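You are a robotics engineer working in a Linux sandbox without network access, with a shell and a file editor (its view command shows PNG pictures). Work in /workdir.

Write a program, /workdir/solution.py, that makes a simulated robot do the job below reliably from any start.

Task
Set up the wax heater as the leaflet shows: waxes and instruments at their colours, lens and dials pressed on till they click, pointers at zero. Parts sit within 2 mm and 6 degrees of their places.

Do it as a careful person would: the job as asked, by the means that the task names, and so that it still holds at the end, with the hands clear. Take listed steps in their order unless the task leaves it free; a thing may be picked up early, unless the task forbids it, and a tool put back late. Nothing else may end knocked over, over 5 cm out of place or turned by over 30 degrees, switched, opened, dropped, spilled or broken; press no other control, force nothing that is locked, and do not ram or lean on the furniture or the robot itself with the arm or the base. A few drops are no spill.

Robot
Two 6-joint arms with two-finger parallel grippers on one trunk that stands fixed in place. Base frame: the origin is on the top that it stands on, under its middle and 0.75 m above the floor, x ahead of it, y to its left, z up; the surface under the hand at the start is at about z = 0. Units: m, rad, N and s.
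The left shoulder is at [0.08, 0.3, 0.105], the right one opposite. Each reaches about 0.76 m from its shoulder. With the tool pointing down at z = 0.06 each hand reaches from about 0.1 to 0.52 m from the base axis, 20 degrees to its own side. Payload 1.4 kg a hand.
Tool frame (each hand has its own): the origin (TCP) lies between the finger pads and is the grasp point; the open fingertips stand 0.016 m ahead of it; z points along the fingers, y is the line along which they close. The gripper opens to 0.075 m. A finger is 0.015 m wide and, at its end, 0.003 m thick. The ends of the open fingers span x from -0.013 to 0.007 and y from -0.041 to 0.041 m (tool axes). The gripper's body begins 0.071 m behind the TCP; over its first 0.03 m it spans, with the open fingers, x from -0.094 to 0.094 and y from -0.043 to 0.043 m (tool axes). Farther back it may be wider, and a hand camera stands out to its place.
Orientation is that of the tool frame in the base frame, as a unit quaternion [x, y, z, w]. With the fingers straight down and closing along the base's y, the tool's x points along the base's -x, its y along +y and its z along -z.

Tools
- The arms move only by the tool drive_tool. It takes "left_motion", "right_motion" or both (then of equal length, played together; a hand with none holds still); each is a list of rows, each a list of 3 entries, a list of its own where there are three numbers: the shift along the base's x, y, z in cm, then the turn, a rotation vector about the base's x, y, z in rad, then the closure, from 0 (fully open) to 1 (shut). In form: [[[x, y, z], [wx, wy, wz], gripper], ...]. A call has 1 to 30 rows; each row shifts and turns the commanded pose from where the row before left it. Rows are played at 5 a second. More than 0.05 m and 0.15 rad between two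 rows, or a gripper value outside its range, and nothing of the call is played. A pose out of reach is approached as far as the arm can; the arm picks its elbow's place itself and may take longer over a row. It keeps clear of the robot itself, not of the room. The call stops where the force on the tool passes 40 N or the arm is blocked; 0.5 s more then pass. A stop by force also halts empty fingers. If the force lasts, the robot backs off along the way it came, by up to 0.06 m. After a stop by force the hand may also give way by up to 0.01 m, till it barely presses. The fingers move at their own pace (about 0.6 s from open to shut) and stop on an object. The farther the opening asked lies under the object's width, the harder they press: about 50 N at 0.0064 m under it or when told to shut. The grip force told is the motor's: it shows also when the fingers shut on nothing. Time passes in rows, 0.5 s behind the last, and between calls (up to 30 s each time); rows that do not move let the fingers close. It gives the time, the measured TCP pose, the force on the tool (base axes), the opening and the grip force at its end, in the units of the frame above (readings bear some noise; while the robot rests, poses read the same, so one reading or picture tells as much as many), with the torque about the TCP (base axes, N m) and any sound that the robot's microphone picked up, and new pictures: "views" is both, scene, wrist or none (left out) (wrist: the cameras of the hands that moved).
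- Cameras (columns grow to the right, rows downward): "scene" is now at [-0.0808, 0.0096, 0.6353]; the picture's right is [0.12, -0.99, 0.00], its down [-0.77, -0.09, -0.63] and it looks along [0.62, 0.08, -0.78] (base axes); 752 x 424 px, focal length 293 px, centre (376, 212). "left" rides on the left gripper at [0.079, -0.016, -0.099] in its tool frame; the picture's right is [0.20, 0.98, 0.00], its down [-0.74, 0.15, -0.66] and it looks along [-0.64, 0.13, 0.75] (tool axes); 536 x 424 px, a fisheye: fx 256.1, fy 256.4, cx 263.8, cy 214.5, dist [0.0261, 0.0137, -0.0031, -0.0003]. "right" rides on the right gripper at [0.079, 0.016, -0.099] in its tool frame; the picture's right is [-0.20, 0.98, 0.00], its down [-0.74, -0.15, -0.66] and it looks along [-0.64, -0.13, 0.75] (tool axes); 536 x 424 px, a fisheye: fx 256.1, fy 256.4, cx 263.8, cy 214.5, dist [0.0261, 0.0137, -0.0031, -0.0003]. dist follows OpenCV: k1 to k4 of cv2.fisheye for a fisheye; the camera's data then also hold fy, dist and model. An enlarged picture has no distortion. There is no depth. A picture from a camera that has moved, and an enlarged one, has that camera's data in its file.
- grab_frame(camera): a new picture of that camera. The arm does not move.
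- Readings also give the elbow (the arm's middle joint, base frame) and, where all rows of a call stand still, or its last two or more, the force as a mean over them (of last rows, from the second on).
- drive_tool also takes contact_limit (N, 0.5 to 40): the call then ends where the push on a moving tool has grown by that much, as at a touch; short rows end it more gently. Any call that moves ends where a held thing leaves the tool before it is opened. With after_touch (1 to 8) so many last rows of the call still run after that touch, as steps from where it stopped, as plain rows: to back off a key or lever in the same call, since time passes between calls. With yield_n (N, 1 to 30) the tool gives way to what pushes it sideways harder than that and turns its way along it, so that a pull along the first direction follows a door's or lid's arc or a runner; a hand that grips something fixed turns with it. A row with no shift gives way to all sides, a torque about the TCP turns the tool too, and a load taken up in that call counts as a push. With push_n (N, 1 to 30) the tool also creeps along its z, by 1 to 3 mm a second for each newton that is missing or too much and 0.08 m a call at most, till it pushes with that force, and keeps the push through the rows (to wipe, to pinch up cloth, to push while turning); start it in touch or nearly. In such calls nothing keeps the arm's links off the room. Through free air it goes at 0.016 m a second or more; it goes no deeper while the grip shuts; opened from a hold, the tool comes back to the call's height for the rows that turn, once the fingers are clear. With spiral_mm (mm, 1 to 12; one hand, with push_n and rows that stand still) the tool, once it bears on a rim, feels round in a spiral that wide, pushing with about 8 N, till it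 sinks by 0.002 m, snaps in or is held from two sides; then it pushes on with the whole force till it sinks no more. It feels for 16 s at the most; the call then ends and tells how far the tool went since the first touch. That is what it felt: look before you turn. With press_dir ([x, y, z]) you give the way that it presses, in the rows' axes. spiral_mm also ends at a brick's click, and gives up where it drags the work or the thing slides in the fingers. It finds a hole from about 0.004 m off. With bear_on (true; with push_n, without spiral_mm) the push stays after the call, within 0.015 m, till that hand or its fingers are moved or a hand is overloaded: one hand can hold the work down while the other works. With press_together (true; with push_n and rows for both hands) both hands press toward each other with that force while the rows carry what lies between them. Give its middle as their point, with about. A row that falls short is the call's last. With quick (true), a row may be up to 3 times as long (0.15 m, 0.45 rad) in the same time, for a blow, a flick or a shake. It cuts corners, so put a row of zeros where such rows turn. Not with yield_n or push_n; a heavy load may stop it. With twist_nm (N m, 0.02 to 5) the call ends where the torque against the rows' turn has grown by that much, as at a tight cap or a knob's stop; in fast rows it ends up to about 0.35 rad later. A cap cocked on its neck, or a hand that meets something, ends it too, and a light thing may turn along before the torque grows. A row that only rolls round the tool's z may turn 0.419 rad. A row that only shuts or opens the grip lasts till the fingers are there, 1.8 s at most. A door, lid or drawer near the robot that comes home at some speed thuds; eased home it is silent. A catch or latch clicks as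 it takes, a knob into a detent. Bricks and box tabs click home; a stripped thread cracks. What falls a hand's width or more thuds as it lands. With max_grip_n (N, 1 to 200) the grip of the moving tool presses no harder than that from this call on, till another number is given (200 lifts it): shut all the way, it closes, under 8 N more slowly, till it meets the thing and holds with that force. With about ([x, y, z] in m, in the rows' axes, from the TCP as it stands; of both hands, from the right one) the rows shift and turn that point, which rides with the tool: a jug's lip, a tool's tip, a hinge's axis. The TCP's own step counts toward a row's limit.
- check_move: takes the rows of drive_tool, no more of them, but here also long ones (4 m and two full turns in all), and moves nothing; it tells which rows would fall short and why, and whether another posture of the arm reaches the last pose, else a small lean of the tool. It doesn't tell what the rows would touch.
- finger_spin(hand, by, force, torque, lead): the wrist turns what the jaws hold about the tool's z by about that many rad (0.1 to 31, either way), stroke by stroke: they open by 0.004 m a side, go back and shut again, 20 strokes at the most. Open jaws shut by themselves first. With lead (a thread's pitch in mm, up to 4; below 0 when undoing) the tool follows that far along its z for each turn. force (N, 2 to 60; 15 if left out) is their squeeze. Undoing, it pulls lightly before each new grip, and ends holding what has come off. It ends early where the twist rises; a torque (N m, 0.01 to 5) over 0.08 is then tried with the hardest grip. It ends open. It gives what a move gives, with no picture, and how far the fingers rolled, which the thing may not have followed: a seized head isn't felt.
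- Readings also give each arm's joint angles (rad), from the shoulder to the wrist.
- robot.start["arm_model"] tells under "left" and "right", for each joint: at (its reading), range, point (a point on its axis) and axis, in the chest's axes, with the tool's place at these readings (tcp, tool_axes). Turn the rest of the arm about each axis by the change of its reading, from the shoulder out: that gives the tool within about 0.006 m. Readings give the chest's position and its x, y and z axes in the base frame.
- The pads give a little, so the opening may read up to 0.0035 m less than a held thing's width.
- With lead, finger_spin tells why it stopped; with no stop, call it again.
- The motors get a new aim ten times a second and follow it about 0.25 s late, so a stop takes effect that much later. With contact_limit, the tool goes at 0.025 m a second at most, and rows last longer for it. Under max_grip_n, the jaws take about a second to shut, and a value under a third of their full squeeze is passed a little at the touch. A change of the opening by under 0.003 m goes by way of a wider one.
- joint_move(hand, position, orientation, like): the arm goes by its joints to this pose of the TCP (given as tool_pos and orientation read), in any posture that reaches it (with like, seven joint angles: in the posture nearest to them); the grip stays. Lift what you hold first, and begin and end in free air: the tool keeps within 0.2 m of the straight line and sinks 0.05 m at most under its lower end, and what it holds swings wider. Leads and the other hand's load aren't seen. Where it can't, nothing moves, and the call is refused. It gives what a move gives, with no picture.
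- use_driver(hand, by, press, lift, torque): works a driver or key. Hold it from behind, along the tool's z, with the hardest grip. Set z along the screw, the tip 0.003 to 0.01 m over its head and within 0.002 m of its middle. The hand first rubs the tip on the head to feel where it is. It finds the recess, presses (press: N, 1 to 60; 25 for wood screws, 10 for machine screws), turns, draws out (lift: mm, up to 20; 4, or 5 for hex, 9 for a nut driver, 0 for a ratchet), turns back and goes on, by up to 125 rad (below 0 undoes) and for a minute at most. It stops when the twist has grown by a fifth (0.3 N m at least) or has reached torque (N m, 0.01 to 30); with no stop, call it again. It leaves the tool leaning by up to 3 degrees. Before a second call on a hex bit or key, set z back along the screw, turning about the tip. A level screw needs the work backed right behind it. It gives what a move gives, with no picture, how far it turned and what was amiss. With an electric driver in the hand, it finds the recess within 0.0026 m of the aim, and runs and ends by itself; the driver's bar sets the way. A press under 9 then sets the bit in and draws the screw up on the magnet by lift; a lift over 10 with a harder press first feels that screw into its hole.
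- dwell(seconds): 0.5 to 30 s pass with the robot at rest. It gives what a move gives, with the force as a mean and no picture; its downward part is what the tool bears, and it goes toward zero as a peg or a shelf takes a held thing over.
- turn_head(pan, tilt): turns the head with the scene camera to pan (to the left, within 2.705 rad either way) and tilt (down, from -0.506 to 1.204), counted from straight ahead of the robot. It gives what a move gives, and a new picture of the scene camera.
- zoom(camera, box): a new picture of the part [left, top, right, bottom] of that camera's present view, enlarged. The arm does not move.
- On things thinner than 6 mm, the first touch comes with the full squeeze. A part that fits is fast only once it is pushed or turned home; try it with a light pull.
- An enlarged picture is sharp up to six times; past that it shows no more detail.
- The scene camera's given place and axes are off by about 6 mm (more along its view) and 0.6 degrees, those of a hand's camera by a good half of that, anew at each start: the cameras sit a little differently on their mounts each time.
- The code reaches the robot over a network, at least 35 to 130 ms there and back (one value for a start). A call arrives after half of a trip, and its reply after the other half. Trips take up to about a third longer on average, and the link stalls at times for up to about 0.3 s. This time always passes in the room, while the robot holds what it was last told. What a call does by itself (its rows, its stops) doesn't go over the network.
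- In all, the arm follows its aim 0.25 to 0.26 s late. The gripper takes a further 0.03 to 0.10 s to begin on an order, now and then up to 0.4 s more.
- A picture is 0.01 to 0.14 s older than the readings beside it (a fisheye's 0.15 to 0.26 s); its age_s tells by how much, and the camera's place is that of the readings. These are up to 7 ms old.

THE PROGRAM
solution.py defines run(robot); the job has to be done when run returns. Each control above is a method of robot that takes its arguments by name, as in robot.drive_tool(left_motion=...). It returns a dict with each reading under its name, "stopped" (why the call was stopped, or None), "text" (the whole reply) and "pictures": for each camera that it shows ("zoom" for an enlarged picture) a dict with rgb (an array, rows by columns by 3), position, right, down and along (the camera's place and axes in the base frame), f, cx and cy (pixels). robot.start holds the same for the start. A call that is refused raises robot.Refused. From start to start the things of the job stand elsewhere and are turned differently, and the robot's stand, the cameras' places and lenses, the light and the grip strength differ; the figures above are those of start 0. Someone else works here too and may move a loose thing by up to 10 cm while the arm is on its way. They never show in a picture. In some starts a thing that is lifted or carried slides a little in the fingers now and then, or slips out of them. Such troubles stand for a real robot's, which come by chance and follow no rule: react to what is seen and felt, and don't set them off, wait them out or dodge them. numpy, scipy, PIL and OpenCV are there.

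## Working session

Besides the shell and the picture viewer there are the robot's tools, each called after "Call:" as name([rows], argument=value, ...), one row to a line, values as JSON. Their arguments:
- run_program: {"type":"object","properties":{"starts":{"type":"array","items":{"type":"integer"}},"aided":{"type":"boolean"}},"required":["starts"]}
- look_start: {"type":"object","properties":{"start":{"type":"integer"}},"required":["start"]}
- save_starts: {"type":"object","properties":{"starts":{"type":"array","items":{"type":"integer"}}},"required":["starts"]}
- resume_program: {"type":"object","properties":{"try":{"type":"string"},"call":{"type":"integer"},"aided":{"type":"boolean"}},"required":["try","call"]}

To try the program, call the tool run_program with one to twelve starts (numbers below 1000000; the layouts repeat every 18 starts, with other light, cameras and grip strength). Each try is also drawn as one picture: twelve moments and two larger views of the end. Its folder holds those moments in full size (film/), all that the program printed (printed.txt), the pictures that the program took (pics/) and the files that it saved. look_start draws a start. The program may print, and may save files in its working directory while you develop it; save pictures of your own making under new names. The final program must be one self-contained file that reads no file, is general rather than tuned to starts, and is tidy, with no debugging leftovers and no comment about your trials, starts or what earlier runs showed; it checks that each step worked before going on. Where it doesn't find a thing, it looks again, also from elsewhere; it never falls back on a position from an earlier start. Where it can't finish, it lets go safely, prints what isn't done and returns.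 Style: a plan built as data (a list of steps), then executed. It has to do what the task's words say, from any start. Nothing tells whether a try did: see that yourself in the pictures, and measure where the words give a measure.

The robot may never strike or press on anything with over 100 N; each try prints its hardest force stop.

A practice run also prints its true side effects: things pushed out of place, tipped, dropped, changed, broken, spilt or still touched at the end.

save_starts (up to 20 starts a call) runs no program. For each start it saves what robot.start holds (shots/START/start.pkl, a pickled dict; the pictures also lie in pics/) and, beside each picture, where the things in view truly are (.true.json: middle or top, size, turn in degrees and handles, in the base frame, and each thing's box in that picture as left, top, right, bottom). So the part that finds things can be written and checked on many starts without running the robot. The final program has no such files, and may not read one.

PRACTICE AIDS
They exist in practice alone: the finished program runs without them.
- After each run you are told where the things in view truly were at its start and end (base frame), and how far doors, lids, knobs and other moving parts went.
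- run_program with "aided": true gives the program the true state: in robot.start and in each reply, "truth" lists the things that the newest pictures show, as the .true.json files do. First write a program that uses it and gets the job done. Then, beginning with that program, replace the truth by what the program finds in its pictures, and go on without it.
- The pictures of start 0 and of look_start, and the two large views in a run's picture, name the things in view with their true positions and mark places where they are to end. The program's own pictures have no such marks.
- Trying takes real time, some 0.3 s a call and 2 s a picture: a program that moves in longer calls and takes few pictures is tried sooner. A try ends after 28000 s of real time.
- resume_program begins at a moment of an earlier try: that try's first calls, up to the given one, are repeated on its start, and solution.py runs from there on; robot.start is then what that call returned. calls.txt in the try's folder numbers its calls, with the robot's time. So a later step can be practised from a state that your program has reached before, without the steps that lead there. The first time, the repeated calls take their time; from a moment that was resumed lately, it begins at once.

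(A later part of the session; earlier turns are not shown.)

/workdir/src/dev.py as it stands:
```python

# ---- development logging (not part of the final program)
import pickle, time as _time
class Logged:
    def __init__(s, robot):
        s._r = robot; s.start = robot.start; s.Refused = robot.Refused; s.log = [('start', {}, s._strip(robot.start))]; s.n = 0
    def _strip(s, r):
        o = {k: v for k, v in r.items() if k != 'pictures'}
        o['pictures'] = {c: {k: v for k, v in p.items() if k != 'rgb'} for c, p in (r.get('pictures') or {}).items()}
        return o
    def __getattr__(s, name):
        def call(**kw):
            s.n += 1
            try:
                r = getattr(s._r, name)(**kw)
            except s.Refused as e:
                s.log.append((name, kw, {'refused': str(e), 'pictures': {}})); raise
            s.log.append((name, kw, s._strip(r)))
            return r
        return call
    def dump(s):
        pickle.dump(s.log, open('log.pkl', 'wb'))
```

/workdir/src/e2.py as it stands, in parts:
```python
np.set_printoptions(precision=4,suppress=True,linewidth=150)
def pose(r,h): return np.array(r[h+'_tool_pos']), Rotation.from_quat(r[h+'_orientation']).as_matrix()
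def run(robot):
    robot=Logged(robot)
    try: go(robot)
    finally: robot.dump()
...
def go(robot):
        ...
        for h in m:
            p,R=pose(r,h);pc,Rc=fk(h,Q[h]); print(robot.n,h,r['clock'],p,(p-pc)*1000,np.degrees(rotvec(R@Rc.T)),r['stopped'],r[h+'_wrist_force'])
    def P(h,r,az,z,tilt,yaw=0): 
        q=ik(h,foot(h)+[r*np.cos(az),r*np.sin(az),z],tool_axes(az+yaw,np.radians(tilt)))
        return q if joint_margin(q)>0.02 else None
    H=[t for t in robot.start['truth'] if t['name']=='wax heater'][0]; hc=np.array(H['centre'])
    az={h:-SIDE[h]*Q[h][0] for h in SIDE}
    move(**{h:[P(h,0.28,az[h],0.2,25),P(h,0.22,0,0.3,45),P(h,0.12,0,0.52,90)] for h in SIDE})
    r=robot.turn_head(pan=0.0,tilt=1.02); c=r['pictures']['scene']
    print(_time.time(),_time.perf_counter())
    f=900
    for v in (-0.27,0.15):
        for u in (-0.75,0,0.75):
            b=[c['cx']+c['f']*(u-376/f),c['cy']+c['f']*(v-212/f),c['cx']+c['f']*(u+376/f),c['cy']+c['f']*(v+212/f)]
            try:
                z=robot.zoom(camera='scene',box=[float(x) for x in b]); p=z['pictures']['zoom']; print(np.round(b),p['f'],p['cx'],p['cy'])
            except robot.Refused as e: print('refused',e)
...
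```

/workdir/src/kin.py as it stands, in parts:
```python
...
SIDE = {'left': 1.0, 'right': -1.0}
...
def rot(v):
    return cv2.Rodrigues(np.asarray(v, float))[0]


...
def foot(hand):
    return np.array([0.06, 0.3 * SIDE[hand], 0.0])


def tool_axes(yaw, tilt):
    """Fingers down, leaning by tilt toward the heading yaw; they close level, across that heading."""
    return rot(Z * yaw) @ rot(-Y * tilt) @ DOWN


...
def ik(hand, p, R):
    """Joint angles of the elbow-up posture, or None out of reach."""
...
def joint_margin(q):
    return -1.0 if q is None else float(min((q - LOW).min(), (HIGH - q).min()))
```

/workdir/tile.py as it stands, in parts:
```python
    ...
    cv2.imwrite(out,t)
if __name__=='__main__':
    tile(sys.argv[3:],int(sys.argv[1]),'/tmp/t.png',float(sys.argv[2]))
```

Call:
run_program(starts=[0,3,11,13], aided=true)

```text
start 0: the program crashed; ended at 0 s after 0 calls; force stops 0; side effects: none; picture: runs/004_start0/film.png
truly, at the start (base frame, m): wax heater middle [0.368, 0.068, 0.028], turned -92.0 degrees; steel wax pot middle [0.55, 0.464, 0.019], turned -121.0 degrees; red wax plug middle [0.139, 0.2, 0.013], turned -113.0 degrees; clear pot lid middle [0.538, 0.358, 0.012], turned 107.0 degrees; steel wax pot middle [0.291, 0.277, 0.027], turned -174.0 degrees; pink wax plug middle [0.45, 0.45, 0.021], turned -88.0 degrees; clear pot lid middle [0.352, 0.512, 0.012], turned 170.0 degrees; steel wax pot middle [0.452, 0.278, 0.027], turned 165.0 degrees; blue wax plug middle [0.284, 0.482, 0.017], turned 132.0 degrees; clear pot lid middle [0.157, 0.117, 0.012], turned 74.0 degrees; steel wax pot middle [0.205, 0.01, 0.019], turned 44.0 degrees; green wax plug middle [0.078, 0.464, 0.013], turned 28.0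 degrees; clear pot lid middle [0.34, 0.365, 0.02], turned -93.0 degrees; instrument stand middle [0.495, -0.398, 0.015], turned -129.0 degrees; orange waxing instrument middle [0.455, -0.21, 0.062], turned -90.0 degrees; purple waxing instrument middle [0.455, -0.28, 0.062], turned -90.0 degrees
truly, at the end (base frame, m): wax heater middle [0.368, 0.068, 0.028], turned -92.0 degrees; steel wax pot middle [0.55, 0.464, 0.019], turned -121.0 degrees; red wax plug middle [0.139, 0.2, 0.013], turned -113.0 degrees; clear pot lid middle [0.538, 0.358, 0.012], turned 107.0 degrees; steel wax pot middle [0.291, 0.277, 0.027], turned -174.0 degrees; pink wax plug middle [0.45, 0.45, 0.021], turned -88.0 degrees; clear pot lid middle [0.352, 0.512, 0.012], turned 170.0 degrees; steel wax pot middle [0.452, 0.278, 0.027], turned 165.0 degrees; blue wax plug middle [0.284, 0.482, 0.017], turned 132.0 degrees; clear pot lid middle [0.157, 0.117, 0.012], turned 74.0 degrees; steel wax pot middle [0.205, 0.01, 0.019], turned 44.0 degrees; green wax plug middle [0.078, 0.464, 0.013], turned 28.0 degrees; clear pot lid middle [0.34, 0.365, 0.02], turned -93.0 degrees; instrument stand middle [0.495, -0.398, 0.015], turned -129.0 degrees; orange waxing instrument middle [0.455, -0.21, 0.062], turned -90.0 degrees; purple waxing instrument middle [0.455, -0.28, 0.062], turned -90.0 degrees
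Traceback (most recent call last):
  File "solution.py", line 109, in run
    try: go(robot)
         ~~^^^^^^^
  File "solution.py", line 138, in go
    move(**{h:[P(h,0.28,az[h],0.2,25),P(h,0.22,0,0.3,45),P(h,0.12,0,0.52,90)] for h in SIDE})
    ~~~~^^^^^^^^^^^^^^^^^^^^^^^^^^^^^^^^^^^^^^^^^^^^^^^^^^^^^^^^^^^^^^^^^^^^^^^^^^^^^^^^^^^^^
  File "solution.py", line 126, in move
    m={h:jrows(h,[Q[h]]+v,g) for h,v in tg.items()}
         ~~~~~^^^^^^^^^^^^^^
  File "solution.py", line 116, in jrows
    P=[fk(h,a+(b-a)*t) for t in np.linspace(0,1,k+1)]
               ~^~
TypeError: unsupported operand type(s) for -: 'NoneType' and 'float'

start 3: the program crashed; ended at 0 s after 0 calls; force stops 0; side effects: none; picture: runs/004_start3/film.png
truly, at the start (base frame, m): wax heater middle [0.385, 0.008, 0.028], turned -92.0 degrees; red wax plug middle [0.52, 0.376, 0.013], turned 85.0 degrees; steel wax pot middle [0.436, 0.47, 0.019], turned 139.0 degrees; pink wax plug middle [0.333, 0.45, 0.013], turned 179.0 degrees; clear pot lid middle [0.245, -0.004, 0.012], turned 98.0 degrees; steel wax pot middle [0.277, 0.32, 0.027], turned -165.0 degrees; blue wax plug middle [0.545, 0.296, 0.013], turned 61.0 degrees; clear pot lid middle [0.254, 0.1, 0.012], turned 145.0 degrees; steel wax pot middle [0.179, 0.13, 0.019], turned 151.0 degrees; green wax plug middle [0.339, 0.231, 0.021], turned 28.0 degrees; clear pot lid middle [0.371, 0.367, 0.02], turned 69.0 degrees; instrument stand middle [0.38, -0.437, 0.015], turned 3.0 degrees; orange waxing instrument middle [0.433, -0.256, 0.062], turned -91.0 degrees; purple waxing instrument middle [0.432, -0.326, 0.062], turned -91.0 degrees; teal waxing instrument middle [0.434, -0.186, 0.062], turned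 -91.0 degrees; heater dial middle [0.246, -0.213, 0.016], turned -23.0 degrees
truly, at the end (base frame, m): wax heater middle [0.385, 0.008, 0.028], turned -92.0 degrees; red wax plug middle [0.52, 0.376, 0.013], turned 85.0 degrees; steel wax pot middle [0.436, 0.47, 0.019], turned 139.0 degrees; pink wax plug middle [0.333, 0.45, 0.013], turned 179.0 degrees; clear pot lid middle [0.245, -0.004, 0.012], turned 98.0 degrees; steel wax pot middle [0.277, 0.32, 0.027], turned -165.0 degrees; blue wax plug middle [0.545, 0.296, 0.013], turned 61.0 degrees; clear pot lid middle [0.254, 0.1, 0.012], turned 145.0 degrees; steel wax pot middle [0.179, 0.13, 0.019], turned 151.0 degrees; green wax plug middle [0.339, 0.231, 0.021], turned 28.0 degrees; clear pot lid middle [0.371, 0.367, 0.02], turned 69.0 degrees; instrument stand middle [0.38, -0.437, 0.015], turned 3.0 degrees; orange waxing instrument middle [0.433, -0.256, 0.062], turned -91.0 degrees; purple waxing instrument middle [0.432, -0.326, 0.062], turned -91.0 degrees; teal waxing instrument middle [0.434, -0.186, 0.062], turned -91.0 degrees; heater dial middle [0.246, -0.213, 0.016], turned -23.0 degrees
Traceback (most recent call last):
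  File "solution.py", line 109, in run
    try: go(robot)
         ~~^^^^^^^
  File "solution.py", line 138, in go
    move(**{h:[P(h,0.28,az[h],0.2,25),P(h,0.22,0,0.3,45),P(h,0.12,0,0.52,90)] for h in SIDE})
    ~~~~^^^^^^^^^^^^^^^^^^^^^^^^^^^^^^^^^^^^^^^^^^^^^^^^^^^^^^^^^^^^^^^^^^^^^^^^^^^^^^^^^^^^^
  File "solution.py", line 126, in move
    m={h:jrows(h,[Q[h]]+v,g) for h,v in tg.items()}
         ~~~~~^^^^^^^^^^^^^^
  File "solution.py", line 116, in jrows
    P=[fk(h,a+(b-a)*t) for t in np.linspace(0,1,k+1)]
               ~^~
TypeError: unsupported operand type(s) for -: 'NoneType' and 'float'

start 11: the program crashed; ended at 0 s after 0 calls; force stops 0; side effects: none; picture: runs/004_start11/film.png
truly, at the start (base frame, m): wax heater middle [0.365, -0.035, 0.028], turned -90.0 degrees; steel wax pot middle [0.16, 0.281, 0.019], turned -59.0 degrees; red wax plug middle [0.367, 0.178, 0.021], turned 101.0 degrees; clear pot lid middle [0.273, 0.428, 0.012], turned 52.0 degrees; steel wax pot middle [0.216, 0.207, 0.023], turned 79.0 degrees; pink wax plug middle [0.202, 0.288, 0.013], turned 85.0 degrees; clear pot lid middle [0.301, 0.289, 0.02], turned 162.0 degrees; steel wax pot middle [0.411, 0.247, 0.027], turned -84.0 degrees; blue wax plug middle [0.63, 0.198, 0.013], turned -21.0 degrees; clear pot lid middle [0.372, 0.361, 0.02], turned 126.0 degrees; steel wax pot middle [0.444, 0.347, 0.027], turned -41.0 degrees; green wax plug middle [0.492, 0.066, 0.013], turned -118.0 degrees; clear pot lid middle [0.229, 0.103, 0.015], turned 124.0 degrees; instrument stand middle [0.182, -0.08, 0.015], turned 48.0 degrees; orange waxing instrument middle [0.455, -0.31, 0.062], turned -90.0 degrees; purple waxing instrument middle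 [0.455, -0.38, 0.062], turned -90.0 degrees
truly, at the end (base frame, m): wax heater middle [0.365, -0.035, 0.028], turned -90.0 degrees; steel wax pot middle [0.16, 0.281, 0.019], turned -59.0 degrees; red wax plug middle [0.367, 0.178, 0.021], turned 101.0 degrees; clear pot lid middle [0.273, 0.428, 0.012], turned 52.0 degrees; steel wax pot middle [0.216, 0.207, 0.023], turned 79.0 degrees; pink wax plug middle [0.202, 0.288, 0.013], turned 85.0 degrees; clear pot lid middle [0.301, 0.289, 0.02], turned 162.0 degrees; steel wax pot middle [0.411, 0.247, 0.027], turned -84.0 degrees; blue wax plug middle [0.63, 0.198, 0.013], turned -21.0 degrees; clear pot lid middle [0.372, 0.361, 0.02], turned 126.0 degrees; steel wax pot middle [0.444, 0.347, 0.027], turned -41.0 degrees; green wax plug middle [0.492, 0.066, 0.013], turned -118.0 degrees; clear pot lid middle [0.229, 0.103, 0.015], turned 124.0 degrees; instrument stand middle [0.182, -0.08, 0.015], turned 48.0 degrees; orange waxing instrument middle [0.455, -0.31, 0.062], turned -90.0 degrees; purple waxing instrument middle [0.455, -0.38, 0.062], turned -90.0 degrees
Traceback (most recent call last):
  File "solution.py", line 109, in run
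    try: go(robot)
         ~~^^^^^^^
  File "solution.py", line 138, in go
    move(**{h:[P(h,0.28,az[h],0.2,25),P(h,0.22,0,0.3,45),P(h,0.12,0,0.52,90)] for h in SIDE})
    ~~~~^^^^^^^^^^^^^^^^^^^^^^^^^^^^^^^^^^^^^^^^^^^^^^^^^^^^^^^^^^^^^^^^^^^^^^^^^^^^^^^^^^^^^
  File "solution.py", line 126, in move
    m={h:jrows(h,[Q[h]]+v,g) for h,v in tg.items()}
         ~~~~~^^^^^^^^^^^^^^
  File "solution.py", line 116, in jrows
    P=[fk(h,a+(b-a)*t) for t in np.linspace(0,1,k+1)]
               ~^~
TypeError: unsupported operand type(s) for -: 'NoneType' and 'float'

start 13: the program crashed; ended at 0 s after 0 calls; force stops 0; side effects: none; picture: runs/004_start13/film.png
truly, at the start (base frame, m): wax heater middle [0.388, -0.031, 0.028], turned -98.0 degrees; steel wax pot middle [0.499, 0.334, 0.024], turned 41.0 degrees; red wax plug middle [0.396, 0.287, 0.021], turned 3.0 degrees; clear pot lid middle [0.464, 0.453, 0.012], turned 111.0 degrees; steel wax pot middle [0.248, 0.179, 0.027], turned -73.0 degrees; pink wax plug middle [0.203, 0.267, 0.014], turned 90.0 degrees; clear pot lid middle [0.637, 0.219, 0.012], turned 80.0 degrees; steel wax pot middle [0.34, 0.325, 0.027], turned 30.0 degrees; blue wax plug middle [0.258, 0.05, 0.013], turned -41.0 degrees; clear pot lid middle [0.44, 0.209, 0.02], turned -77.0 degrees; steel wax pot middle [0.299, 0.255, 0.027], turned 154.0 degrees; green wax plug middle [0.249, 0.323, 0.021], turned 121.0 degrees; clear pot lid middle [0.256, 0.102, 0.016], turned -170.0 degrees; instrument stand middle [0.22, -0.107, 0.015], turned -30.0 degrees; orange waxing instrument middle [0.447, -0.345, 0.062], turned -92.0 degrees; purple waxing instrument middle [0.445, -0.415, 0.062], turned -92.0 degrees
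truly, at the end (base frame, m): wax heater middle [0.388, -0.031, 0.028], turned -98.0 degrees; steel wax pot middle [0.499, 0.334, 0.024], turned 41.0 degrees; red wax plug middle [0.396, 0.287, 0.021], turned 3.0 degrees; clear pot lid middle [0.464, 0.453, 0.012], turned 111.0 degrees; steel wax pot middle [0.248, 0.179, 0.027], turned -73.0 degrees; pink wax plug middle [0.203, 0.267, 0.014], turned 90.0 degrees; clear pot lid middle [0.637, 0.219, 0.012], turned 80.0 degrees; steel wax pot middle [0.34, 0.325, 0.027], turned 30.0 degrees; blue wax plug middle [0.258, 0.05, 0.013], turned -41.0 degrees; clear pot lid middle [0.44, 0.209, 0.02], turned -77.0 degrees; steel wax pot middle [0.299, 0.255, 0.027], turned 154.0 degrees; green wax plug middle [0.249, 0.323, 0.021], turned 121.0 degrees; clear pot lid middle [0.256, 0.102, 0.016], turned -170.0 degrees; instrument stand middle [0.22, -0.107, 0.015], turned -30.0 degrees; orange waxing instrument middle [0.447, -0.345, 0.062], turned -92.0 degrees; purple waxing instrument middle [0.445, -0.415, 0.062], turned -92.0 degrees
Traceback (most recent call last):
  File "solution.py", line 109, in run
    try: go(robot)
         ~~^^^^^^^
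  File "solution.py", line 138, in go
    move(**{h:[P(h,0.28,az[h],0.2,25),P(h,0.22,0,0.3,45),P(h,0.12,0,0.52,90)] for h in SIDE})
    ~~~~^^^^^^^^^^^^^^^^^^^^^^^^^^^^^^^^^^^^^^^^^^^^^^^^^^^^^^^^^^^^^^^^^^^^^^^^^^^^^^^^^^^^^
  File "solution.py", line 126, in move
    m={h:jrows(h,[Q[h]]+v,g) for h,v in tg.items()}
         ~~~~~^^^^^^^^^^^^^^
  File "solution.py", line 116, in jrows
    P=[fk(h,a+(b-a)*t) for t in np.linspace(0,1,k+1)]
               ~^~
TypeError: unsupported operand type(s) for -: 'NoneType' and 'float'
```

```bash
cd /workdir; ls runs; d=$(ls -d runs/* | tail -1); cat $d/printed.txt; ls -l --time-style=full-iso runs/*/log.pkl runs/*/solution.py | cut -c30-
```

```text
002_start0
003_start0
004_start0
004_start11
004_start13
004_start3
Traceback (most recent call last):
  File "solution.py", line 109, in run
    try: go(robot)
         ~~^^^^^^^
  File "solution.py", line 138, in go
    move(**{h:[P(h,0.28,az[h],0.2,25),P(h,0.22,0,0.3,45),P(h,0.12,0,0.52,90)] for h in SIDE})
    ~~~~^^^^^^^^^^^^^^^^^^^^^^^^^^^^^^^^^^^^^^^^^^^^^^^^^^^^^^^^^^^^^^^^^^^^^^^^^^^^^^^^^^^^^
  File "solution.py", line 126, in move
    m={h:jrows(h,[Q[h]]+v,g) for h,v in tg.items()}
         ~~~~~^^^^^^^^^^^^^^
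  File "solution.py", line 116, in jrows
    P=[fk(h,a+(b-a)*t) for t in np.linspace(0,1,k+1)]
               ~^~
TypeError: unsupported operand type(s) for -: 'NoneType' and 'float'
14 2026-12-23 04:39:09.229637750 +0000 runs/002_start0/solution.py
57 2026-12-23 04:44:17.270013309 +0000 runs/003_start0/log.pkl
24 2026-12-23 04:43:25.000042353 +0000 runs/003_start0/solution.py
87 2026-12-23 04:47:04.592169633 +0000 runs/004_start0/log.pkl
80 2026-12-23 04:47:01.686284268 +0000 runs/004_start0/solution.py
98 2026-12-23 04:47:04.895813663 +0000 runs/004_start11/log.pkl
80 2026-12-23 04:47:02.654148561 +0000 runs/004_start11/solution.py
99 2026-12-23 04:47:04.576169633 +0000 runs/004_start13/log.pkl
80 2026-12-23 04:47:02.313506576 +0000 runs/004_start13/solution.py
03 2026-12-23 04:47:04.729630368 +0000 runs/004_start3/log.pkl
80 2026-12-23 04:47:02.286080868 +0000 runs/004_start3/solution.py
```

```bash
cd /workdir
cat > mock.py <<'EOF'
import sys,pickle,json,runpy,os,numpy as np
sys.path.insert(0,'/workdir/src')
from kin import *
class Mock:
    class Refused(Exception): pass
    def __init__(s,n):
        s.start=pickle.load(open(f'/workdir/shots/{n}/start.pkl','rb')); s.start['truth']=json.load(open(f'/workdir/shots/{n}/pics/000_scene.true.json'))['things']
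        s.P={h:[np.array(s.start[h+'_tool_pos']),Rotation.from_quat(s.start[h+'_orientation']).as_matrix()] for h in SIDE}; s.t=0
    def rep(s):
        r=dict(s.start); r['clock']=s.t; r['pictures']=dict(r['pictures']); r['pictures']['zoom']=r['pictures']['scene']
        for h,(p,R) in s.P.items():
            r[h+'_tool_pos']=list(p); r[h+'_orientation']=list(Rotation.from_matrix(R).as_quat())
            q=ik(h,p,R); r[h+'_joint angles']=list(np.insert(q,2,0))
        return r
    def drive_tool(s,**kw):
        for h in SIDE:
            m=kw.get(h+'_motion')
            if not m: continue
            assert len(m)<=30
            for d,w,g in m:
                assert np.linalg.norm(d)<=5 and np.linalg.norm(w)<=0.15 and 0<=g<=1
                s.P[h][0]=s.P[h][0]+np.array(d)/100; s.P[h][1]=rot(w)@s.P[h][1]
                if joint_margin(ik(h,*s.P[h]))<0: print('OUT OF REACH',h,s.P[h][0])
            n=len(m)
        s.t+=0.5+0.2*n
        return s.rep()
    def __getattr__(s,n): return lambda **kw: s.rep()
if __name__=='__main__':
    os.chdir('/tmp')
    for n in sys.argv[1:]: runpy.run_path('/workdir/solution.py')['run'](Mock(int(n)))
EOF
sed -i 's/P(h,0.22,0,0.3,45)/P(h,0.25,0,0.28,45)/g; s/P(h,0.28,az\[h\],0.2,25)/P(h,0.3,az[h],0.2,25)/; s/P(h,0.12,0,0.52,90)/P(h,0.2,0,0.5,90)/g' src/e2.py
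python3 - <<'EOF'
import sys; sys.path.insert(0,'src')
from kin import *
np.set_printoptions(precision=3,suppress=True)
for r,z,t in [(0.3,.2,25),(.25,.28,45),(.2,.5,90),(.12,.52,90),(.25,.22,25),(.2,.45,90),(.25,.45,80)]:
    q=ik('left',foot('left')+[r,0,z],tool_axes(0,np.radians(t))); print(r,z,t,q,joint_margin(q))
EOF
cat src/kin.py src/dev.py src/e2.py > solution.py; python3 mock.py 0 2>&1 | tail -5
```

```text
0.3 0.2 25 [-0.    -0.093  1.629  1.169  1.571 -0.   ] 0.36662808194102214
0.25 0.28 45 [-0.    -0.466  1.688  1.134  1.571 -0.   ] 0.40172236983544685
0.2 0.5 90 [-0.    -0.662  1.318  0.915  1.571 -0.   ] 0.6213693244322811
0.12 0.52 90 [-3.142 -0.202  1.095  3.819  1.571 -3.142] -2.2833212387379356
0.25 0.22 25 [-0.    -0.249  1.672  1.283  1.571 -0.   ] 0.2532463010439543
0.2 0.45 90 [-0.    -0.838  1.648  0.761  1.571 -0.   ] 0.6977355700126944
0.25 0.45 80 [-0.    -0.569  1.413  0.901  1.571 -0.   ] 0.6346248437830277
57 right 41.6 [0.3487 0.045  0.15  ] [-0. -0.  0.] [-0.  0.  0.] None [1.0, -0.2, 0.3]
59 right 43.9 [0.3487 0.045  0.15  ] [-0. -0.  0.] [-0.  0.  0.] None [1.0, -0.2, 0.3]
61 right 46.199999999999996 [ 0.1884 -0.1466  0.3   ] [-0. -0.  0.] [-0.  0.  0.] None [1.0, -0.2, 0.3]
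63 right 49.49999999999999 [ 0.26 -0.3   0.5 ] [-0.  0.  0.] [ 0.  0. -0.] None [1.0, -0.2, 0.3]
1798001258.808233 810.48722014
```

Call:
run_program(starts=[0,3,11,13], aided=true)

```text
start 0: the program ran to its end; ended at 58 s after 63 calls; force stops 0; side effects: none; picture: runs/005_start0/film.png
truly, at the start (base frame, m): wax heater middle [0.368, 0.068, 0.028], turned -92.0 degrees; steel wax pot middle [0.55, 0.464, 0.019], turned -121.0 degrees; red wax plug middle [0.139, 0.2, 0.013], turned -113.0 degrees; clear pot lid middle [0.538, 0.358, 0.012], turned 107.0 degrees; steel wax pot middle [0.291, 0.277, 0.027], turned -174.0 degrees; pink wax plug middle [0.45, 0.45, 0.021], turned -88.0 degrees; clear pot lid middle [0.352, 0.512, 0.012], turned 170.0 degrees; steel wax pot middle [0.452, 0.278, 0.027], turned 165.0 degrees; blue wax plug middle [0.284, 0.482, 0.017], turned 132.0 degrees; clear pot lid middle [0.157, 0.117, 0.012], turned 74.0 degrees; steel wax pot middle [0.205, 0.01, 0.019], turned 44.0 degrees; green wax plug middle [0.078, 0.464, 0.013], turned 28.0 degrees; clear pot lid middle [0.34, 0.365, 0.02], turned -93.0 degrees; instrument stand middle [0.495, -0.398, 0.015], turned -129.0 degrees; orange waxing instrument middle [0.455, -0.21, 0.062], turned -90.0 degrees; purple waxing instrument middle [0.455, -0.28, 0.062], turned -90.0 degrees
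truly, at the end (base frame, m): wax heater middle [0.368, 0.068, 0.028], turned -92.0 degrees; steel wax pot middle [0.55, 0.464, 0.019], turned -121.0 degrees; red wax plug middle [0.139, 0.2, 0.013], turned -113.0 degrees; clear pot lid middle [0.538, 0.358, 0.012], turned 107.0 degrees; steel wax pot middle [0.291, 0.277, 0.027], turned -174.0 degrees; pink wax plug middle [0.45, 0.45, 0.021], turned -88.0 degrees; clear pot lid middle [0.352, 0.512, 0.012], turned 170.0 degrees; steel wax pot middle [0.452, 0.278, 0.027], turned 165.0 degrees; blue wax plug middle [0.284, 0.482, 0.017], turned 132.0 degrees; clear pot lid middle [0.157, 0.117, 0.012], turned 74.0 degrees; steel wax pot middle [0.205, 0.01, 0.019], turned 44.0 degrees; green wax plug middle [0.078, 0.464, 0.013], turned 28.0 degrees; clear pot lid middle [0.34, 0.365, 0.02], turned -93.0 degrees; instrument stand middle [0.495, -0.398, 0.015], turned -129.0 degrees; orange waxing instrument middle [0.455, -0.21, 0.062], turned -90.0 degrees; purple waxing instrument middle [0.455, -0.28, 0.062], turned -90.0 degrees
.8669 1.9   ] [-0.2131  0.0171 -0.2206] None [1.0, -1.0, 1.1]
21 left 17.4 [0.3152 0.1096 0.1613] [-0.4011  2.1307  1.3   ] [0.3378 0.0889 0.1378] None [-0.7, 0.4, -0.8]
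23 left 18.9 [0.3688 0.0675 0.1512] [ 0.8 -0.5  1.2] [-0.0308 -0.1915  0.2132] None [-1.8, 0.2, 0.0]
25 left 20.2 [0.37   0.0669 0.1125] [ 2.  -1.1  2.5] [-0.0427 -0.3053  0.1149] None [-2.2, 0.5, -0.6]
28 left 21.6 [0.3681 0.0692 0.1467] [ 0.1  1.2 -3.3] [0.3547 0.1775 0.1581] None [-1.2, 0.3, 0.0]
30 left 23.4 [0.347  0.085  0.1482] [ 2.9626 -1.0498 -1.8   ] [-0.1966 -0.2427 -0.3926] None [0.9, 0.0, 0.6]
32 left 26.0 [0.3431 0.0855 0.1484] [-0.9374 -0.5498 -1.6   ] [ 0.4766 -0.1433  0.1825] None [0.1, 0.4, -0.4]
34 left 28.1 [0.2212 0.176  0.2994] [ 1.4493 -3.6683 -0.6   ] [ 0.0362 -0.2329 -0.4782] None [1.0, -0.2, -0.5]
36 left 31.2 [0.2599 0.3018 0.4994] [-0.1  1.8 -0.6] [0.162  0.5669 0.3239] None [0.3, -1.5, -0.8]
37 right 34.7 [ 0.2227 -0.1086  0.2194] [ 2.2443 -0.3133 -0.6   ] [ 0.288  -0.0603 -0.3762] None [-0.5, -0.5, -1.1]
38 right 36.0 [ 0.2205 -0.1078  0.2007] [0.0443 0.4867 0.7   ] [ 0.2505 -0.0968 -0.0512] None [-0.5, 0.3, -1.3]
40 right 37.4 [ 0.2637 -0.0553  0.1582] [-1.6833 -0.693  -1.8   ] [ 0.2033 -0.1677  0.1772] None [-0.2, -1.1, -1.2]
42 right 38.9 [ 0.1836 -0.0031  0.1602] [-0.0915  1.7722  0.2   ] [ 0.3018 -0.0834  0.0373] None [-0.7, -0.8, -0.6]
44 right 40.4 [ 0.2647 -0.0567  0.1588] [-0.6833 -2.093  -1.2   ] [-0.3485  0.2045  0.1713] None [-0.8, 0.1, 0.7]
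46 right 41.9 [ 0.3263 -0.1251  0.1583] [-2.4287  1.162  -1.7   ] [-0.3755 -0.3025 -0.1412] None [-0.5, 0.2, 0.7]
48 right 43.5 [ 0.2664 -0.0553  0.1603] [ 1.0167 -0.693   0.3   ] [-0.036   0.0985  0.0775] None [-0.6, -0.8, -1.3]
50 right 45.3 [0.361  0.0585 0.15  ] [-0.6567 -1.9209  0.    ] [-0.2029  0.0807 -0.2094] None [-0.9, -2.2, -0.8]
52 right 46.7 [0.3628 0.0613 0.1081] [ 1.1433  0.8791 -1.9   ] [-0.399   0.2361 -0.211 ] None [2.1, 2.4, 0.1]
55 right 48.1 [0.3626 0.0612 0.1512] [0.9433 0.7791 1.2   ] [ 0.2102 -0.2751 -0.1119] None [-0.7, -1.3, -0.6]
57 right 49.9 [0.349  0.0473 0.1484] [ 0.2547  2.3056 -1.6   ] [ 0.1299  0.0168 -0.1071] None [1.9, 0.9, 1.3]
59 right 52.4 [0.3488 0.0455 0.1502] [0.0547 0.5056 0.2   ] [0.1238 0.2062 0.2251] None [0.6, 0.8, 0.7]
61 right 54.9 [ 0.1894 -0.1448  0.3021] [1.0355 1.8294 2.1   ] [ 0.1893 -0.3946  0.0366] None [0.7, 0.7, 1.1]
63 right 58.5 [ 0.2603 -0.3014  0.4985] [ 0.3 -1.4 -1.5] [ 0.1621  0.6483 -0.3242] None [-0.1, 1.2, -1.2]
1798001383.2446089 934.923596103

start 3: the program ran to its end; ended at 55 s after 63 calls; force stops 0; side effects: none; picture: runs/005_start3/film.png
truly, at the start (base frame, m): wax heater middle [0.385, 0.008, 0.028], turned -92.0 degrees; red wax plug middle [0.52, 0.376, 0.013], turned 85.0 degrees; steel wax pot middle [0.436, 0.47, 0.019], turned 139.0 degrees; pink wax plug middle [0.333, 0.45, 0.013], turned 179.0 degrees; clear pot lid middle [0.245, -0.004, 0.012], turned 98.0 degrees; steel wax pot middle [0.277, 0.32, 0.027], turned -165.0 degrees; blue wax plug middle [0.545, 0.296, 0.013], turned 61.0 degrees; clear pot lid middle [0.254, 0.1, 0.012], turned 145.0 degrees; steel wax pot middle [0.179, 0.13, 0.019], turned 151.0 degrees; green wax plug middle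 [0.339, 0.231, 0.021], turned 28.0 degrees; clear pot lid middle [0.371, 0.367, 0.02], turned 69.0 degrees; instrument stand middle [0.38, -0.437, 0.015], turned 3.0 degrees; orange waxing instrument middle [0.433, -0.256, 0.062], turned -91.0 degrees; purple waxing instrument middle [0.432, -0.326, 0.062], turned -91.0 degrees; teal waxing instrument middle [0.434, -0.186, 0.062], turned -91.0 degrees; heater dial middle [0.246, -0.213, 0.016], turned -23.0 degrees
truly, at the end (base frame, m): wax heater middle [0.385, 0.008, 0.028], turned -92.0 degrees; steel wax pot middle [0.141, 0.34, 0.019], turned 19.0 degrees; red wax plug middle [0.52, 0.376, 0.013], turned 85.0 degrees; clear pot lid middle [0.162, 0.425, 0.012], turned -122.0 degrees; steel wax pot middle [0.436, 0.47, 0.019], turned 139.0 degrees; pink wax plug middle [0.333, 0.45, 0.013], turned 179.0 degrees; clear pot lid middle [0.245, -0.004, 0.012], turned 98.0 degrees; steel wax pot middle [0.277, 0.32, 0.027], turned -165.0 degrees; blue wax plug middle [0.545, 0.296, 0.013], turned 61.0 degrees; clear pot lid middle [0.254, 0.1, 0.012], turned 145.0 degrees; steel wax pot middle [0.179, 0.13, 0.019], turned 151.0 degrees; green wax plug middle [0.339, 0.231, 0.021], turned 28.0 degrees; clear pot lid middle [0.371, 0.367, 0.02], turned 69.0 degrees; instrument stand middle [0.38, -0.437, 0.015], turned 3.0 degrees; orange waxing instrument middle [0.433, -0.256, 0.062], turned -91.0 degrees; purple waxing instrument middle [0.432, -0.326, 0.062], turned -91.0 degrees
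-0.0028 -0.6412 -0.2   ] [-0.4836  0.1209  0.0111] None [-0.9, 1.5, -0.8]
21 left 16.4 [0.2983 0.0864 0.158 ] [ 0.2639  0.2663 -2.    ] [0.3605 0.2839 0.2007] None [-0.2, -0.6, -1.0]
23 left 17.8 [0.3825 0.009  0.1509] [-2.5  1.   0.9] [-0.0156  0.2944  0.2722] None [-0.7, 1.9, -0.8]
25 left 19.0 [0.3851 0.0066 0.1109] [ 0.1 -1.4  0.9] [-0.1214 -0.051   0.1544] None [1.1, -0.4, -0.3]
28 left 20.2 [0.3844 0.0084 0.151 ] [-0.6  0.4  1. ] [-0.2658 -0.1154  0.14  ] None [-0.5, 0.8, -0.9]
30 left 21.9 [0.3645 0.0268 0.1484] [ 1.8159 -1.25   -1.6   ] [-0.0919  0.1283 -0.0252] None [-0.1, -0.7, 0.0]
32 left 24.3 [0.3625 0.0277 0.1485] [-0.1841 -0.35   -1.5   ] [0.4388 0.2257 0.0688] None [0.1, -0.3, 0.1]
34 left 26.5 [0.2108 0.1641 0.3017] [ 2.0274 -2.2336  1.7   ] [-0.2737 -0.2762 -0.2422] None [0.4, -0.4, 2.2]
36 left 29.8 [0.2613 0.3009 0.498 ] [ 1.3  0.9 -2. ] [0.1621 0.6483 0.1621] None [0.7, -1.6, -0.7]
37 right 33.0 [ 0.242  -0.1284  0.2199] [ 0.5412 -0.3671 -0.1   ] [ 0.0048 -0.0558 -0.5855] None [0.4, -0.8, 0.0]
38 right 34.1 [ 0.2418 -0.1284  0.2018] [ 0.3412 -0.3671  1.8   ] [ 0.5456 -0.3489 -0.3717] None [0.1, -0.1, 0.0]
40 right 35.3 [ 0.292  -0.0811  0.1608] [-0.2673 -1.2179  0.8   ] [ 0.1543 -0.1932  0.1393] None [-0.4, -2.5, -0.6]
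42 right 36.7 [ 0.2192 -0.0199  0.1586] [ 2.3559  1.1736 -1.4   ] [0.1896 0.2628 0.0949] None [0.9, -0.5, 1.0]
44 right 38.1 [ 0.2918 -0.0805  0.1601] [-0.4673 -0.6179  0.1   ] [-0.0214 -0.0067 -0.1168] None [0.0, 0.2, -0.5]
46 right 39.6 [ 0.3462 -0.1584  0.1589] [-0.7427 -0.047  -1.1   ] [-0.2934 -0.4043 -0.0484] None [-1.2, -0.4, 0.2]
48 right 41.0 [ 0.2924 -0.08    0.1607] [ 0.1327 -0.1179  0.7   ] [-0.2814  0.0018  0.0166] None [0.8, -0.5, 0.7]
50 right 42.4 [0.3863 0.0061 0.152 ] [ 1.3 -1.9  2. ] [-0.159  -0.1478 -0.2555] None [-1.9, -2.6, -0.9]
52 right 43.8 [0.3861 0.007  0.1074] [ 1.1 -1.  -2.6] [-0.5142  0.0719 -0.1702] None [2.7, 2.7, 1.9]
55 right 45.1 [0.3857 0.0062 0.1515] [ 0.7 -1.8  1.5] [ 0.0783 -0.4411 -0.2186] None [-1.4, -1.1, -1.1]
57 right 46.8 [ 0.3642 -0.0102  0.1489] [ 0.9751  2.4361 -1.1   ] [-0.117  -0.0353 -0.2859] None [0.4, 0.1, 1.0]
59 right 49.2 [ 0.363  -0.0126  0.1488] [-0.2249  0.0361 -1.2   ] [-0.2078  0.4041  0.2147] None [-0.1, 0.3, -0.7]
61 right 51.5 [ 0.2066 -0.1619  0.301 ] [1.4329 0.5263 1.    ] [-0.0006 -0.0692 -0.1322] None [-1.1, 1.6, 1.7]
63 right 54.7 [ 0.2634 -0.2994  0.4972] [ 3.4  0.6 -2.8] [ 0.2431  0.8104 -0.081 ] None [0.7, 0.0, -0.3]
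1798001375.1430185 926.822006383

start 11: the program ran to its end; ended at 57 s after 63 calls; force stops 0; side effects: none; picture: runs/005_start11/film.png
truly, at the start (base frame, m): wax heater middle [0.365, -0.035, 0.028], turned -90.0 degrees; steel wax pot middle [0.16, 0.281, 0.019], turned -59.0 degrees; red wax plug middle [0.367, 0.178, 0.021], turned 101.0 degrees; clear pot lid middle [0.273, 0.428, 0.012], turned 52.0 degrees; steel wax pot middle [0.216, 0.207, 0.023], turned 79.0 degrees; pink wax plug middle [0.202, 0.288, 0.013], turned 85.0 degrees; clear pot lid middle [0.301, 0.289, 0.02], turned 162.0 degrees; steel wax pot middle [0.411, 0.247, 0.027], turned -84.0 degrees; blue wax plug middle [0.63, 0.198, 0.013], turned -21.0 degrees; clear pot lid middle [0.372, 0.361, 0.02], turned 126.0 degrees; steel wax pot middle [0.444, 0.347, 0.027], turned -41.0 degrees; green wax plug middle [0.492, 0.066, 0.013], turned -118.0 degrees; clear pot lid middle [0.229, 0.103, 0.015], turned 124.0 degrees; instrument stand middle [0.182, -0.08, 0.015], turned 48.0 degrees; orange waxing instrument middle [0.455, -0.31, 0.062], turned -90.0 degrees; purple waxing instrument middle [0.455, -0.38, 0.062], turned -90.0 degrees
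truly, at the end (base frame, m): wax heater middle [0.365, -0.035, 0.028], turned -90.0 degrees; steel wax pot middle [0.16, 0.281, 0.019], turned -59.0 degrees; red wax plug middle [0.367, 0.178, 0.021], turned 101.0 degrees; clear pot lid middle [0.273, 0.428, 0.012], turned 52.0 degrees; steel wax pot middle [0.216, 0.207, 0.023], turned 79.0 degrees; pink wax plug middle [0.202, 0.288, 0.013], turned 85.0 degrees; clear pot lid middle [0.301, 0.289, 0.02], turned 162.0 degrees; steel wax pot middle [0.411, 0.247, 0.027], turned -84.0 degrees; blue wax plug middle [0.63, 0.198, 0.013], turned -21.0 degrees; clear pot lid middle [0.372, 0.361, 0.02], turned 126.0 degrees; steel wax pot middle [0.444, 0.347, 0.027], turned -41.0 degrees; green wax plug middle [0.492, 0.066, 0.013], turned -118.0 degrees; clear pot lid middle [0.229, 0.103, 0.015], turned 124.0 degrees; instrument stand middle [0.182, -0.08, 0.015], turned 48.0 degrees; orange waxing instrument middle [0.455, -0.31, 0.062], turned -90.0 degrees; purple waxing instrument middle [0.455, -0.38, 0.062], turned -90.0 degrees
0.8172 -2.3831 -0.6   ] [ 0.0943 -0.0166  0.1138] None [0.2, -1.8, 1.2]
21 left 17.3 [0.274  0.0626 0.159 ] [-1.431 -0.779 -1.   ] [ 0.3265 -0.1815 -0.0117] None [-2.1, 2.4, -2.1]
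23 left 18.9 [ 0.3629 -0.0326  0.15  ] [-2.1  2.4  0. ] [0.4547 0.0405 0.0226] None [-1.3, 0.8, -1.4]
25 left 20.2 [ 0.3644 -0.0338  0.107 ] [-0.6  1.2 -3. ] [0.9052 0.507  0.1082] None [1.6, -1.9, 0.0]
28 left 21.6 [ 0.3655 -0.0343  0.1522] [0.5 0.7 2.2] [-0.1013 -0.3253  0.1069] None [-1.8, 2.5, -1.6]
30 left 23.3 [ 0.3453 -0.0129  0.1478] [ 0.4967 -0.0832 -2.2   ] [ 0.0367  0.2766 -0.0747] None [1.0, -1.7, 0.9]
32 left 25.8 [ 0.3435 -0.0129  0.1496] [-1.3033 -0.0832 -0.4   ] [ 0.319  -0.0396  0.2469] None [-0.4, 0.6, 0.5]
34 left 28.1 [0.196  0.1527 0.3005] [1.3556 0.5881 0.5   ] [-0.1826 -0.5444  0.1142] None [0.0, 0.1, 0.6]
36 left 31.4 [0.2604 0.3004 0.496 ] [ 0.4  0.4 -4. ] [ 0.081   0.6483 -0.2431] None [0.5, 0.0, -3.1]
37 right 34.6 [ 0.2489 -0.1351  0.2211] [0.182  0.9319 1.1   ] [ 0.2352 -0.2883 -0.4397] None [-0.5, -0.2, -0.4]
38 right 35.8 [ 0.2488 -0.1348  0.2027] [0.082  1.2319 2.7   ] [ 0.5014 -0.5865 -0.0655] None [0.5, -1.5, -0.6]
40 right 37.0 [ 0.3008 -0.0896  0.1604] [-0.759   0.5209  0.4   ] [ 0.328  -0.0448 -0.0567] None [-0.6, -0.9, -1.7]
42 right 38.5 [ 0.2293 -0.0269  0.1591] [ 0.5534  1.2092 -0.9   ] [0.1826 0.1802 0.2205] None [-0.1, 0.9, 0.5]
44 right 40.0 [ 0.3    -0.0893  0.1609] [-1.559   0.8209  0.9   ] [-0.3569 -0.1682 -0.1492] None [-0.5, -0.8, -0.3]
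46 right 41.5 [ 0.354  -0.1704  0.1601] [1.2063 0.4804 0.1   ] [-0.0938 -0.1678  0.0855] None [0.0, 0.3, -0.6]
48 right 43.0 [ 0.3008 -0.0913  0.1592] [-0.759  -1.1791 -0.8   ] [-0.1137  0.3993  0.2628] None [0.0, -0.2, 0.8]
50 right 44.3 [ 0.3627 -0.0368  0.1506] [-2.3 -1.8  0.6] [-0.2792  0.2363 -0.1197] None [-1.3, -0.4, -0.2]
52 right 45.5 [ 0.3653 -0.0353  0.1134] [ 0.3 -0.3  3.4] [ 0.0712  0.0088 -0.204 ] None [-0.3, 0.0, 0.8]
55 right 46.9 [ 0.3658 -0.0361  0.1515] [ 0.8 -1.1  1.5] [ 0.0712  0.0088 -0.204 ] None [1.0, 0.7, 0.2]
57 right 48.6 [ 0.3442 -0.0515  0.1497] [ 1.8462  3.1762 -0.3   ] [-0.2091 -0.1426 -0.2818] None [1.3, 0.5, 0.0]
59 right 51.2 [ 0.3428 -0.0557  0.1488] [ 0.4462 -1.0238 -1.2   ] [-0.0083  0.3666  0.2546] None [0.9, -0.3, 0.5]
61 right 53.3 [ 0.2112 -0.1681  0.301 ] [0.2256 0.7255 1.    ] [ 0.1137  0.0096 -0.2712] None [-0.4, 0.3, 0.2]
63 right 56.8 [ 0.26   -0.2994  0.4996] [ 0.   0.6 -0.4] [0.081  0.6483 0.081 ] None [0.2, -0.8, 0.6]
1798001377.9489048 929.627891988

start 13: the program ran to its end; ended at 59 s after 63 calls; force stops 0; side effects: none; picture: runs/005_start13/film.png
truly, at the start (base frame, m): wax heater middle [0.388, -0.031, 0.028], turned -98.0 degrees; steel wax pot middle [0.499, 0.334, 0.024], turned 41.0 degrees; red wax plug middle [0.396, 0.287, 0.021], turned 3.0 degrees; clear pot lid middle [0.464, 0.453, 0.012], turned 111.0 degrees; steel wax pot middle [0.248, 0.179, 0.027], turned -73.0 degrees; pink wax plug middle [0.203, 0.267, 0.014], turned 90.0 degrees; clear pot lid middle [0.637, 0.219, 0.012], turned 80.0 degrees; steel wax pot middle [0.34, 0.325, 0.027], turned 30.0 degrees; blue wax plug middle [0.258, 0.05, 0.013], turned -41.0 degrees; clear pot lid middle [0.44,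 0.209, 0.02], turned -77.0 degrees; steel wax pot middle [0.299, 0.255, 0.027], turned 154.0 degrees; green wax plug middle [0.249, 0.323, 0.021], turned 121.0 degrees; clear pot lid middle [0.256, 0.102, 0.016], turned -170.0 degrees; instrument stand middle [0.22, -0.107, 0.015], turned -30.0 degrees; orange waxing instrument middle [0.447, -0.345, 0.062], turned -92.0 degrees; purple waxing instrument middle [0.445, -0.415, 0.062], turned -92.0 degrees
truly, at the end (base frame, m): wax heater middle [0.388, -0.031, 0.028], turned -98.0 degrees; steel wax pot middle [0.499, 0.334, 0.024], turned 41.0 degrees; red wax plug middle [0.396, 0.287, 0.021], turned 3.0 degrees; clear pot lid middle [0.464, 0.453, 0.012], turned 111.0 degrees; steel wax pot middle [0.248, 0.179, 0.027], turned -73.0 degrees; pink wax plug middle [0.203, 0.267, 0.014], turned 90.0 degrees; clear pot lid middle [0.637, 0.219, 0.012], turned 80.0 degrees; steel wax pot middle [0.34, 0.325, 0.027], turned 30.0 degrees; blue wax plug middle [0.258, 0.05, 0.013], turned -41.0 degrees; clear pot lid middle [0.44, 0.209, 0.02], turned -77.0 degrees; steel wax pot middle [0.299, 0.255, 0.027], turned 154.0 degrees; green wax plug middle [0.249, 0.323, 0.021], turned 121.0 degrees; clear pot lid middle [0.256, 0.102, 0.016], turned -170.0 degrees; instrument stand middle [0.22, -0.107, 0.015], turned -30.0 degrees; orange waxing instrument middle [0.447, -0.345, 0.062], turned -92.0 degrees; purple waxing instrument middle [0.445, -0.415, 0.062], turned -92.0 degrees
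7867 -0.4   ] [-0.5027  0.3039  0.0041] None [0.5, 0.4, -0.2]
21 left 17.7 [0.284  0.0741 0.1586] [-1.2418  1.4019 -1.4   ] [ 0.3213  0.2975 -0.0484] None [-0.1, 0.6, 0.0]
23 left 19.4 [ 0.385  -0.0304  0.1506] [-3.   0.6  0.6] [ 0.0489 -0.051  -0.1347] None [-3.1, 3.3, -3.1]
25 left 20.8 [ 0.3868 -0.0315  0.1083] [-1.2 -0.5 -1.7] [0.2451 0.2577 0.1091] None [1.2, -1.5, 1.2]
28 left 22.2 [ 0.387  -0.0307  0.1516] [-1.   0.3  1.6] [-0.1432 -0.0922  0.0584] None [-0.8, 1.5, -1.5]
30 left 24.0 [ 0.3671 -0.0103  0.1485] [ 0.2164 -0.6096 -1.5   ] [ 0.1323  0.3625 -0.206 ] None [0.7, -0.3, 0.8]
32 left 26.5 [ 0.3661 -0.0104  0.1494] [-0.7836 -0.7096 -0.6   ] [ 0.1414  0.1628 -0.0449] None [-0.8, 1.0, -0.2]
34 left 29.1 [0.2015 0.1568 0.3027] [ 0.7239 -1.1363  2.7   ] [-0.3909 -0.2389 -0.1848] None [0.3, -0.7, 2.4]
36 left 32.4 [0.2633 0.2997 0.4982] [ 3.3 -0.3 -1.8] [0.     0.9725 0.    ] None [0.8, 0.2, -0.6]
37 right 35.7 [ 0.2552 -0.1403  0.2225] [1.8946 1.166  2.5   ] [ 0.2205 -0.19   -0.0608] None [-0.3, -0.7, -1.2]
38 right 36.9 [ 0.2543 -0.1415  0.2033] [ 0.9946 -0.034   3.3   ] [ 0.2851 -0.5841 -0.0433] None [0.4, 0.4, 0.2]
40 right 38.2 [ 0.306  -0.0965  0.16  ] [-1.4309  0.5765  0.    ] [-0.2122 -0.1893 -0.0731] None [-0.9, 0.7, -0.8]
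42 right 39.8 [ 0.2351 -0.0344  0.1598] [-1.3118 -1.3811 -0.2   ] [ 0.1101  0.2035 -0.0504] None [0.2, -0.5, 0.5]
44 right 41.3 [ 0.3065 -0.099   0.1587] [-0.9309 -1.9235 -1.3   ] [-0.5364  0.069  -0.2277] None [0.7, 0.9, 0.2]
46 right 43.0 [ 0.3567 -0.1775  0.1587] [ 0.3522  1.7606 -1.3   ] [-0.2195  0.1172 -0.1244] None [3.5, 1.6, 2.4]
48 right 44.6 [ 0.306 -0.098  0.16 ] [-1.4309 -0.9235  0.    ] [-0.2082  0.4182  0.1774] None [0.0, -0.5, -1.1]
50 right 46.1 [ 0.3843 -0.0338  0.1501] [-3.7 -2.8  0.1] [0.0004 0.3517 0.0486] None [-1.4, -1.3, -0.4]
52 right 47.5 [ 0.3874 -0.0318  0.1106] [-0.6 -0.8  0.6] [0.1218 0.0124 0.0612] None [-0.8, 0.2, 0.8]
55 right 48.9 [ 0.3885 -0.0319  0.1508] [ 0.5 -0.9  0.8] [ 0.3024 -0.1606  0.0678] None [-1.9, -0.9, -1.1]
57 right 50.7 [ 0.3669 -0.0487  0.1495] [ 2.0966  1.3241 -0.5   ] [-0.2881  0.0179 -0.0583] None [1.4, 0.7, 0.7]
59 right 53.2 [ 0.3661 -0.0507  0.1507] [ 1.2966 -0.6759  0.7   ] [ 0.0973 -0.0485  0.0082] None [-1.8, -0.3, -1.0]
61 right 55.6 [ 0.217  -0.1713  0.302 ] [2.3557 1.8728 2.    ] [ 0.1587 -0.127  -0.231 ] None [0.6, 0.4, 0.2]
63 right 58.7 [ 0.2627 -0.299   0.4967] [ 2.7  1.  -3.3] [ 0.2431  0.8104 -0.081 ] None [1.7, -0.7, -0.5]
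1798001382.90528 934.584267302
```

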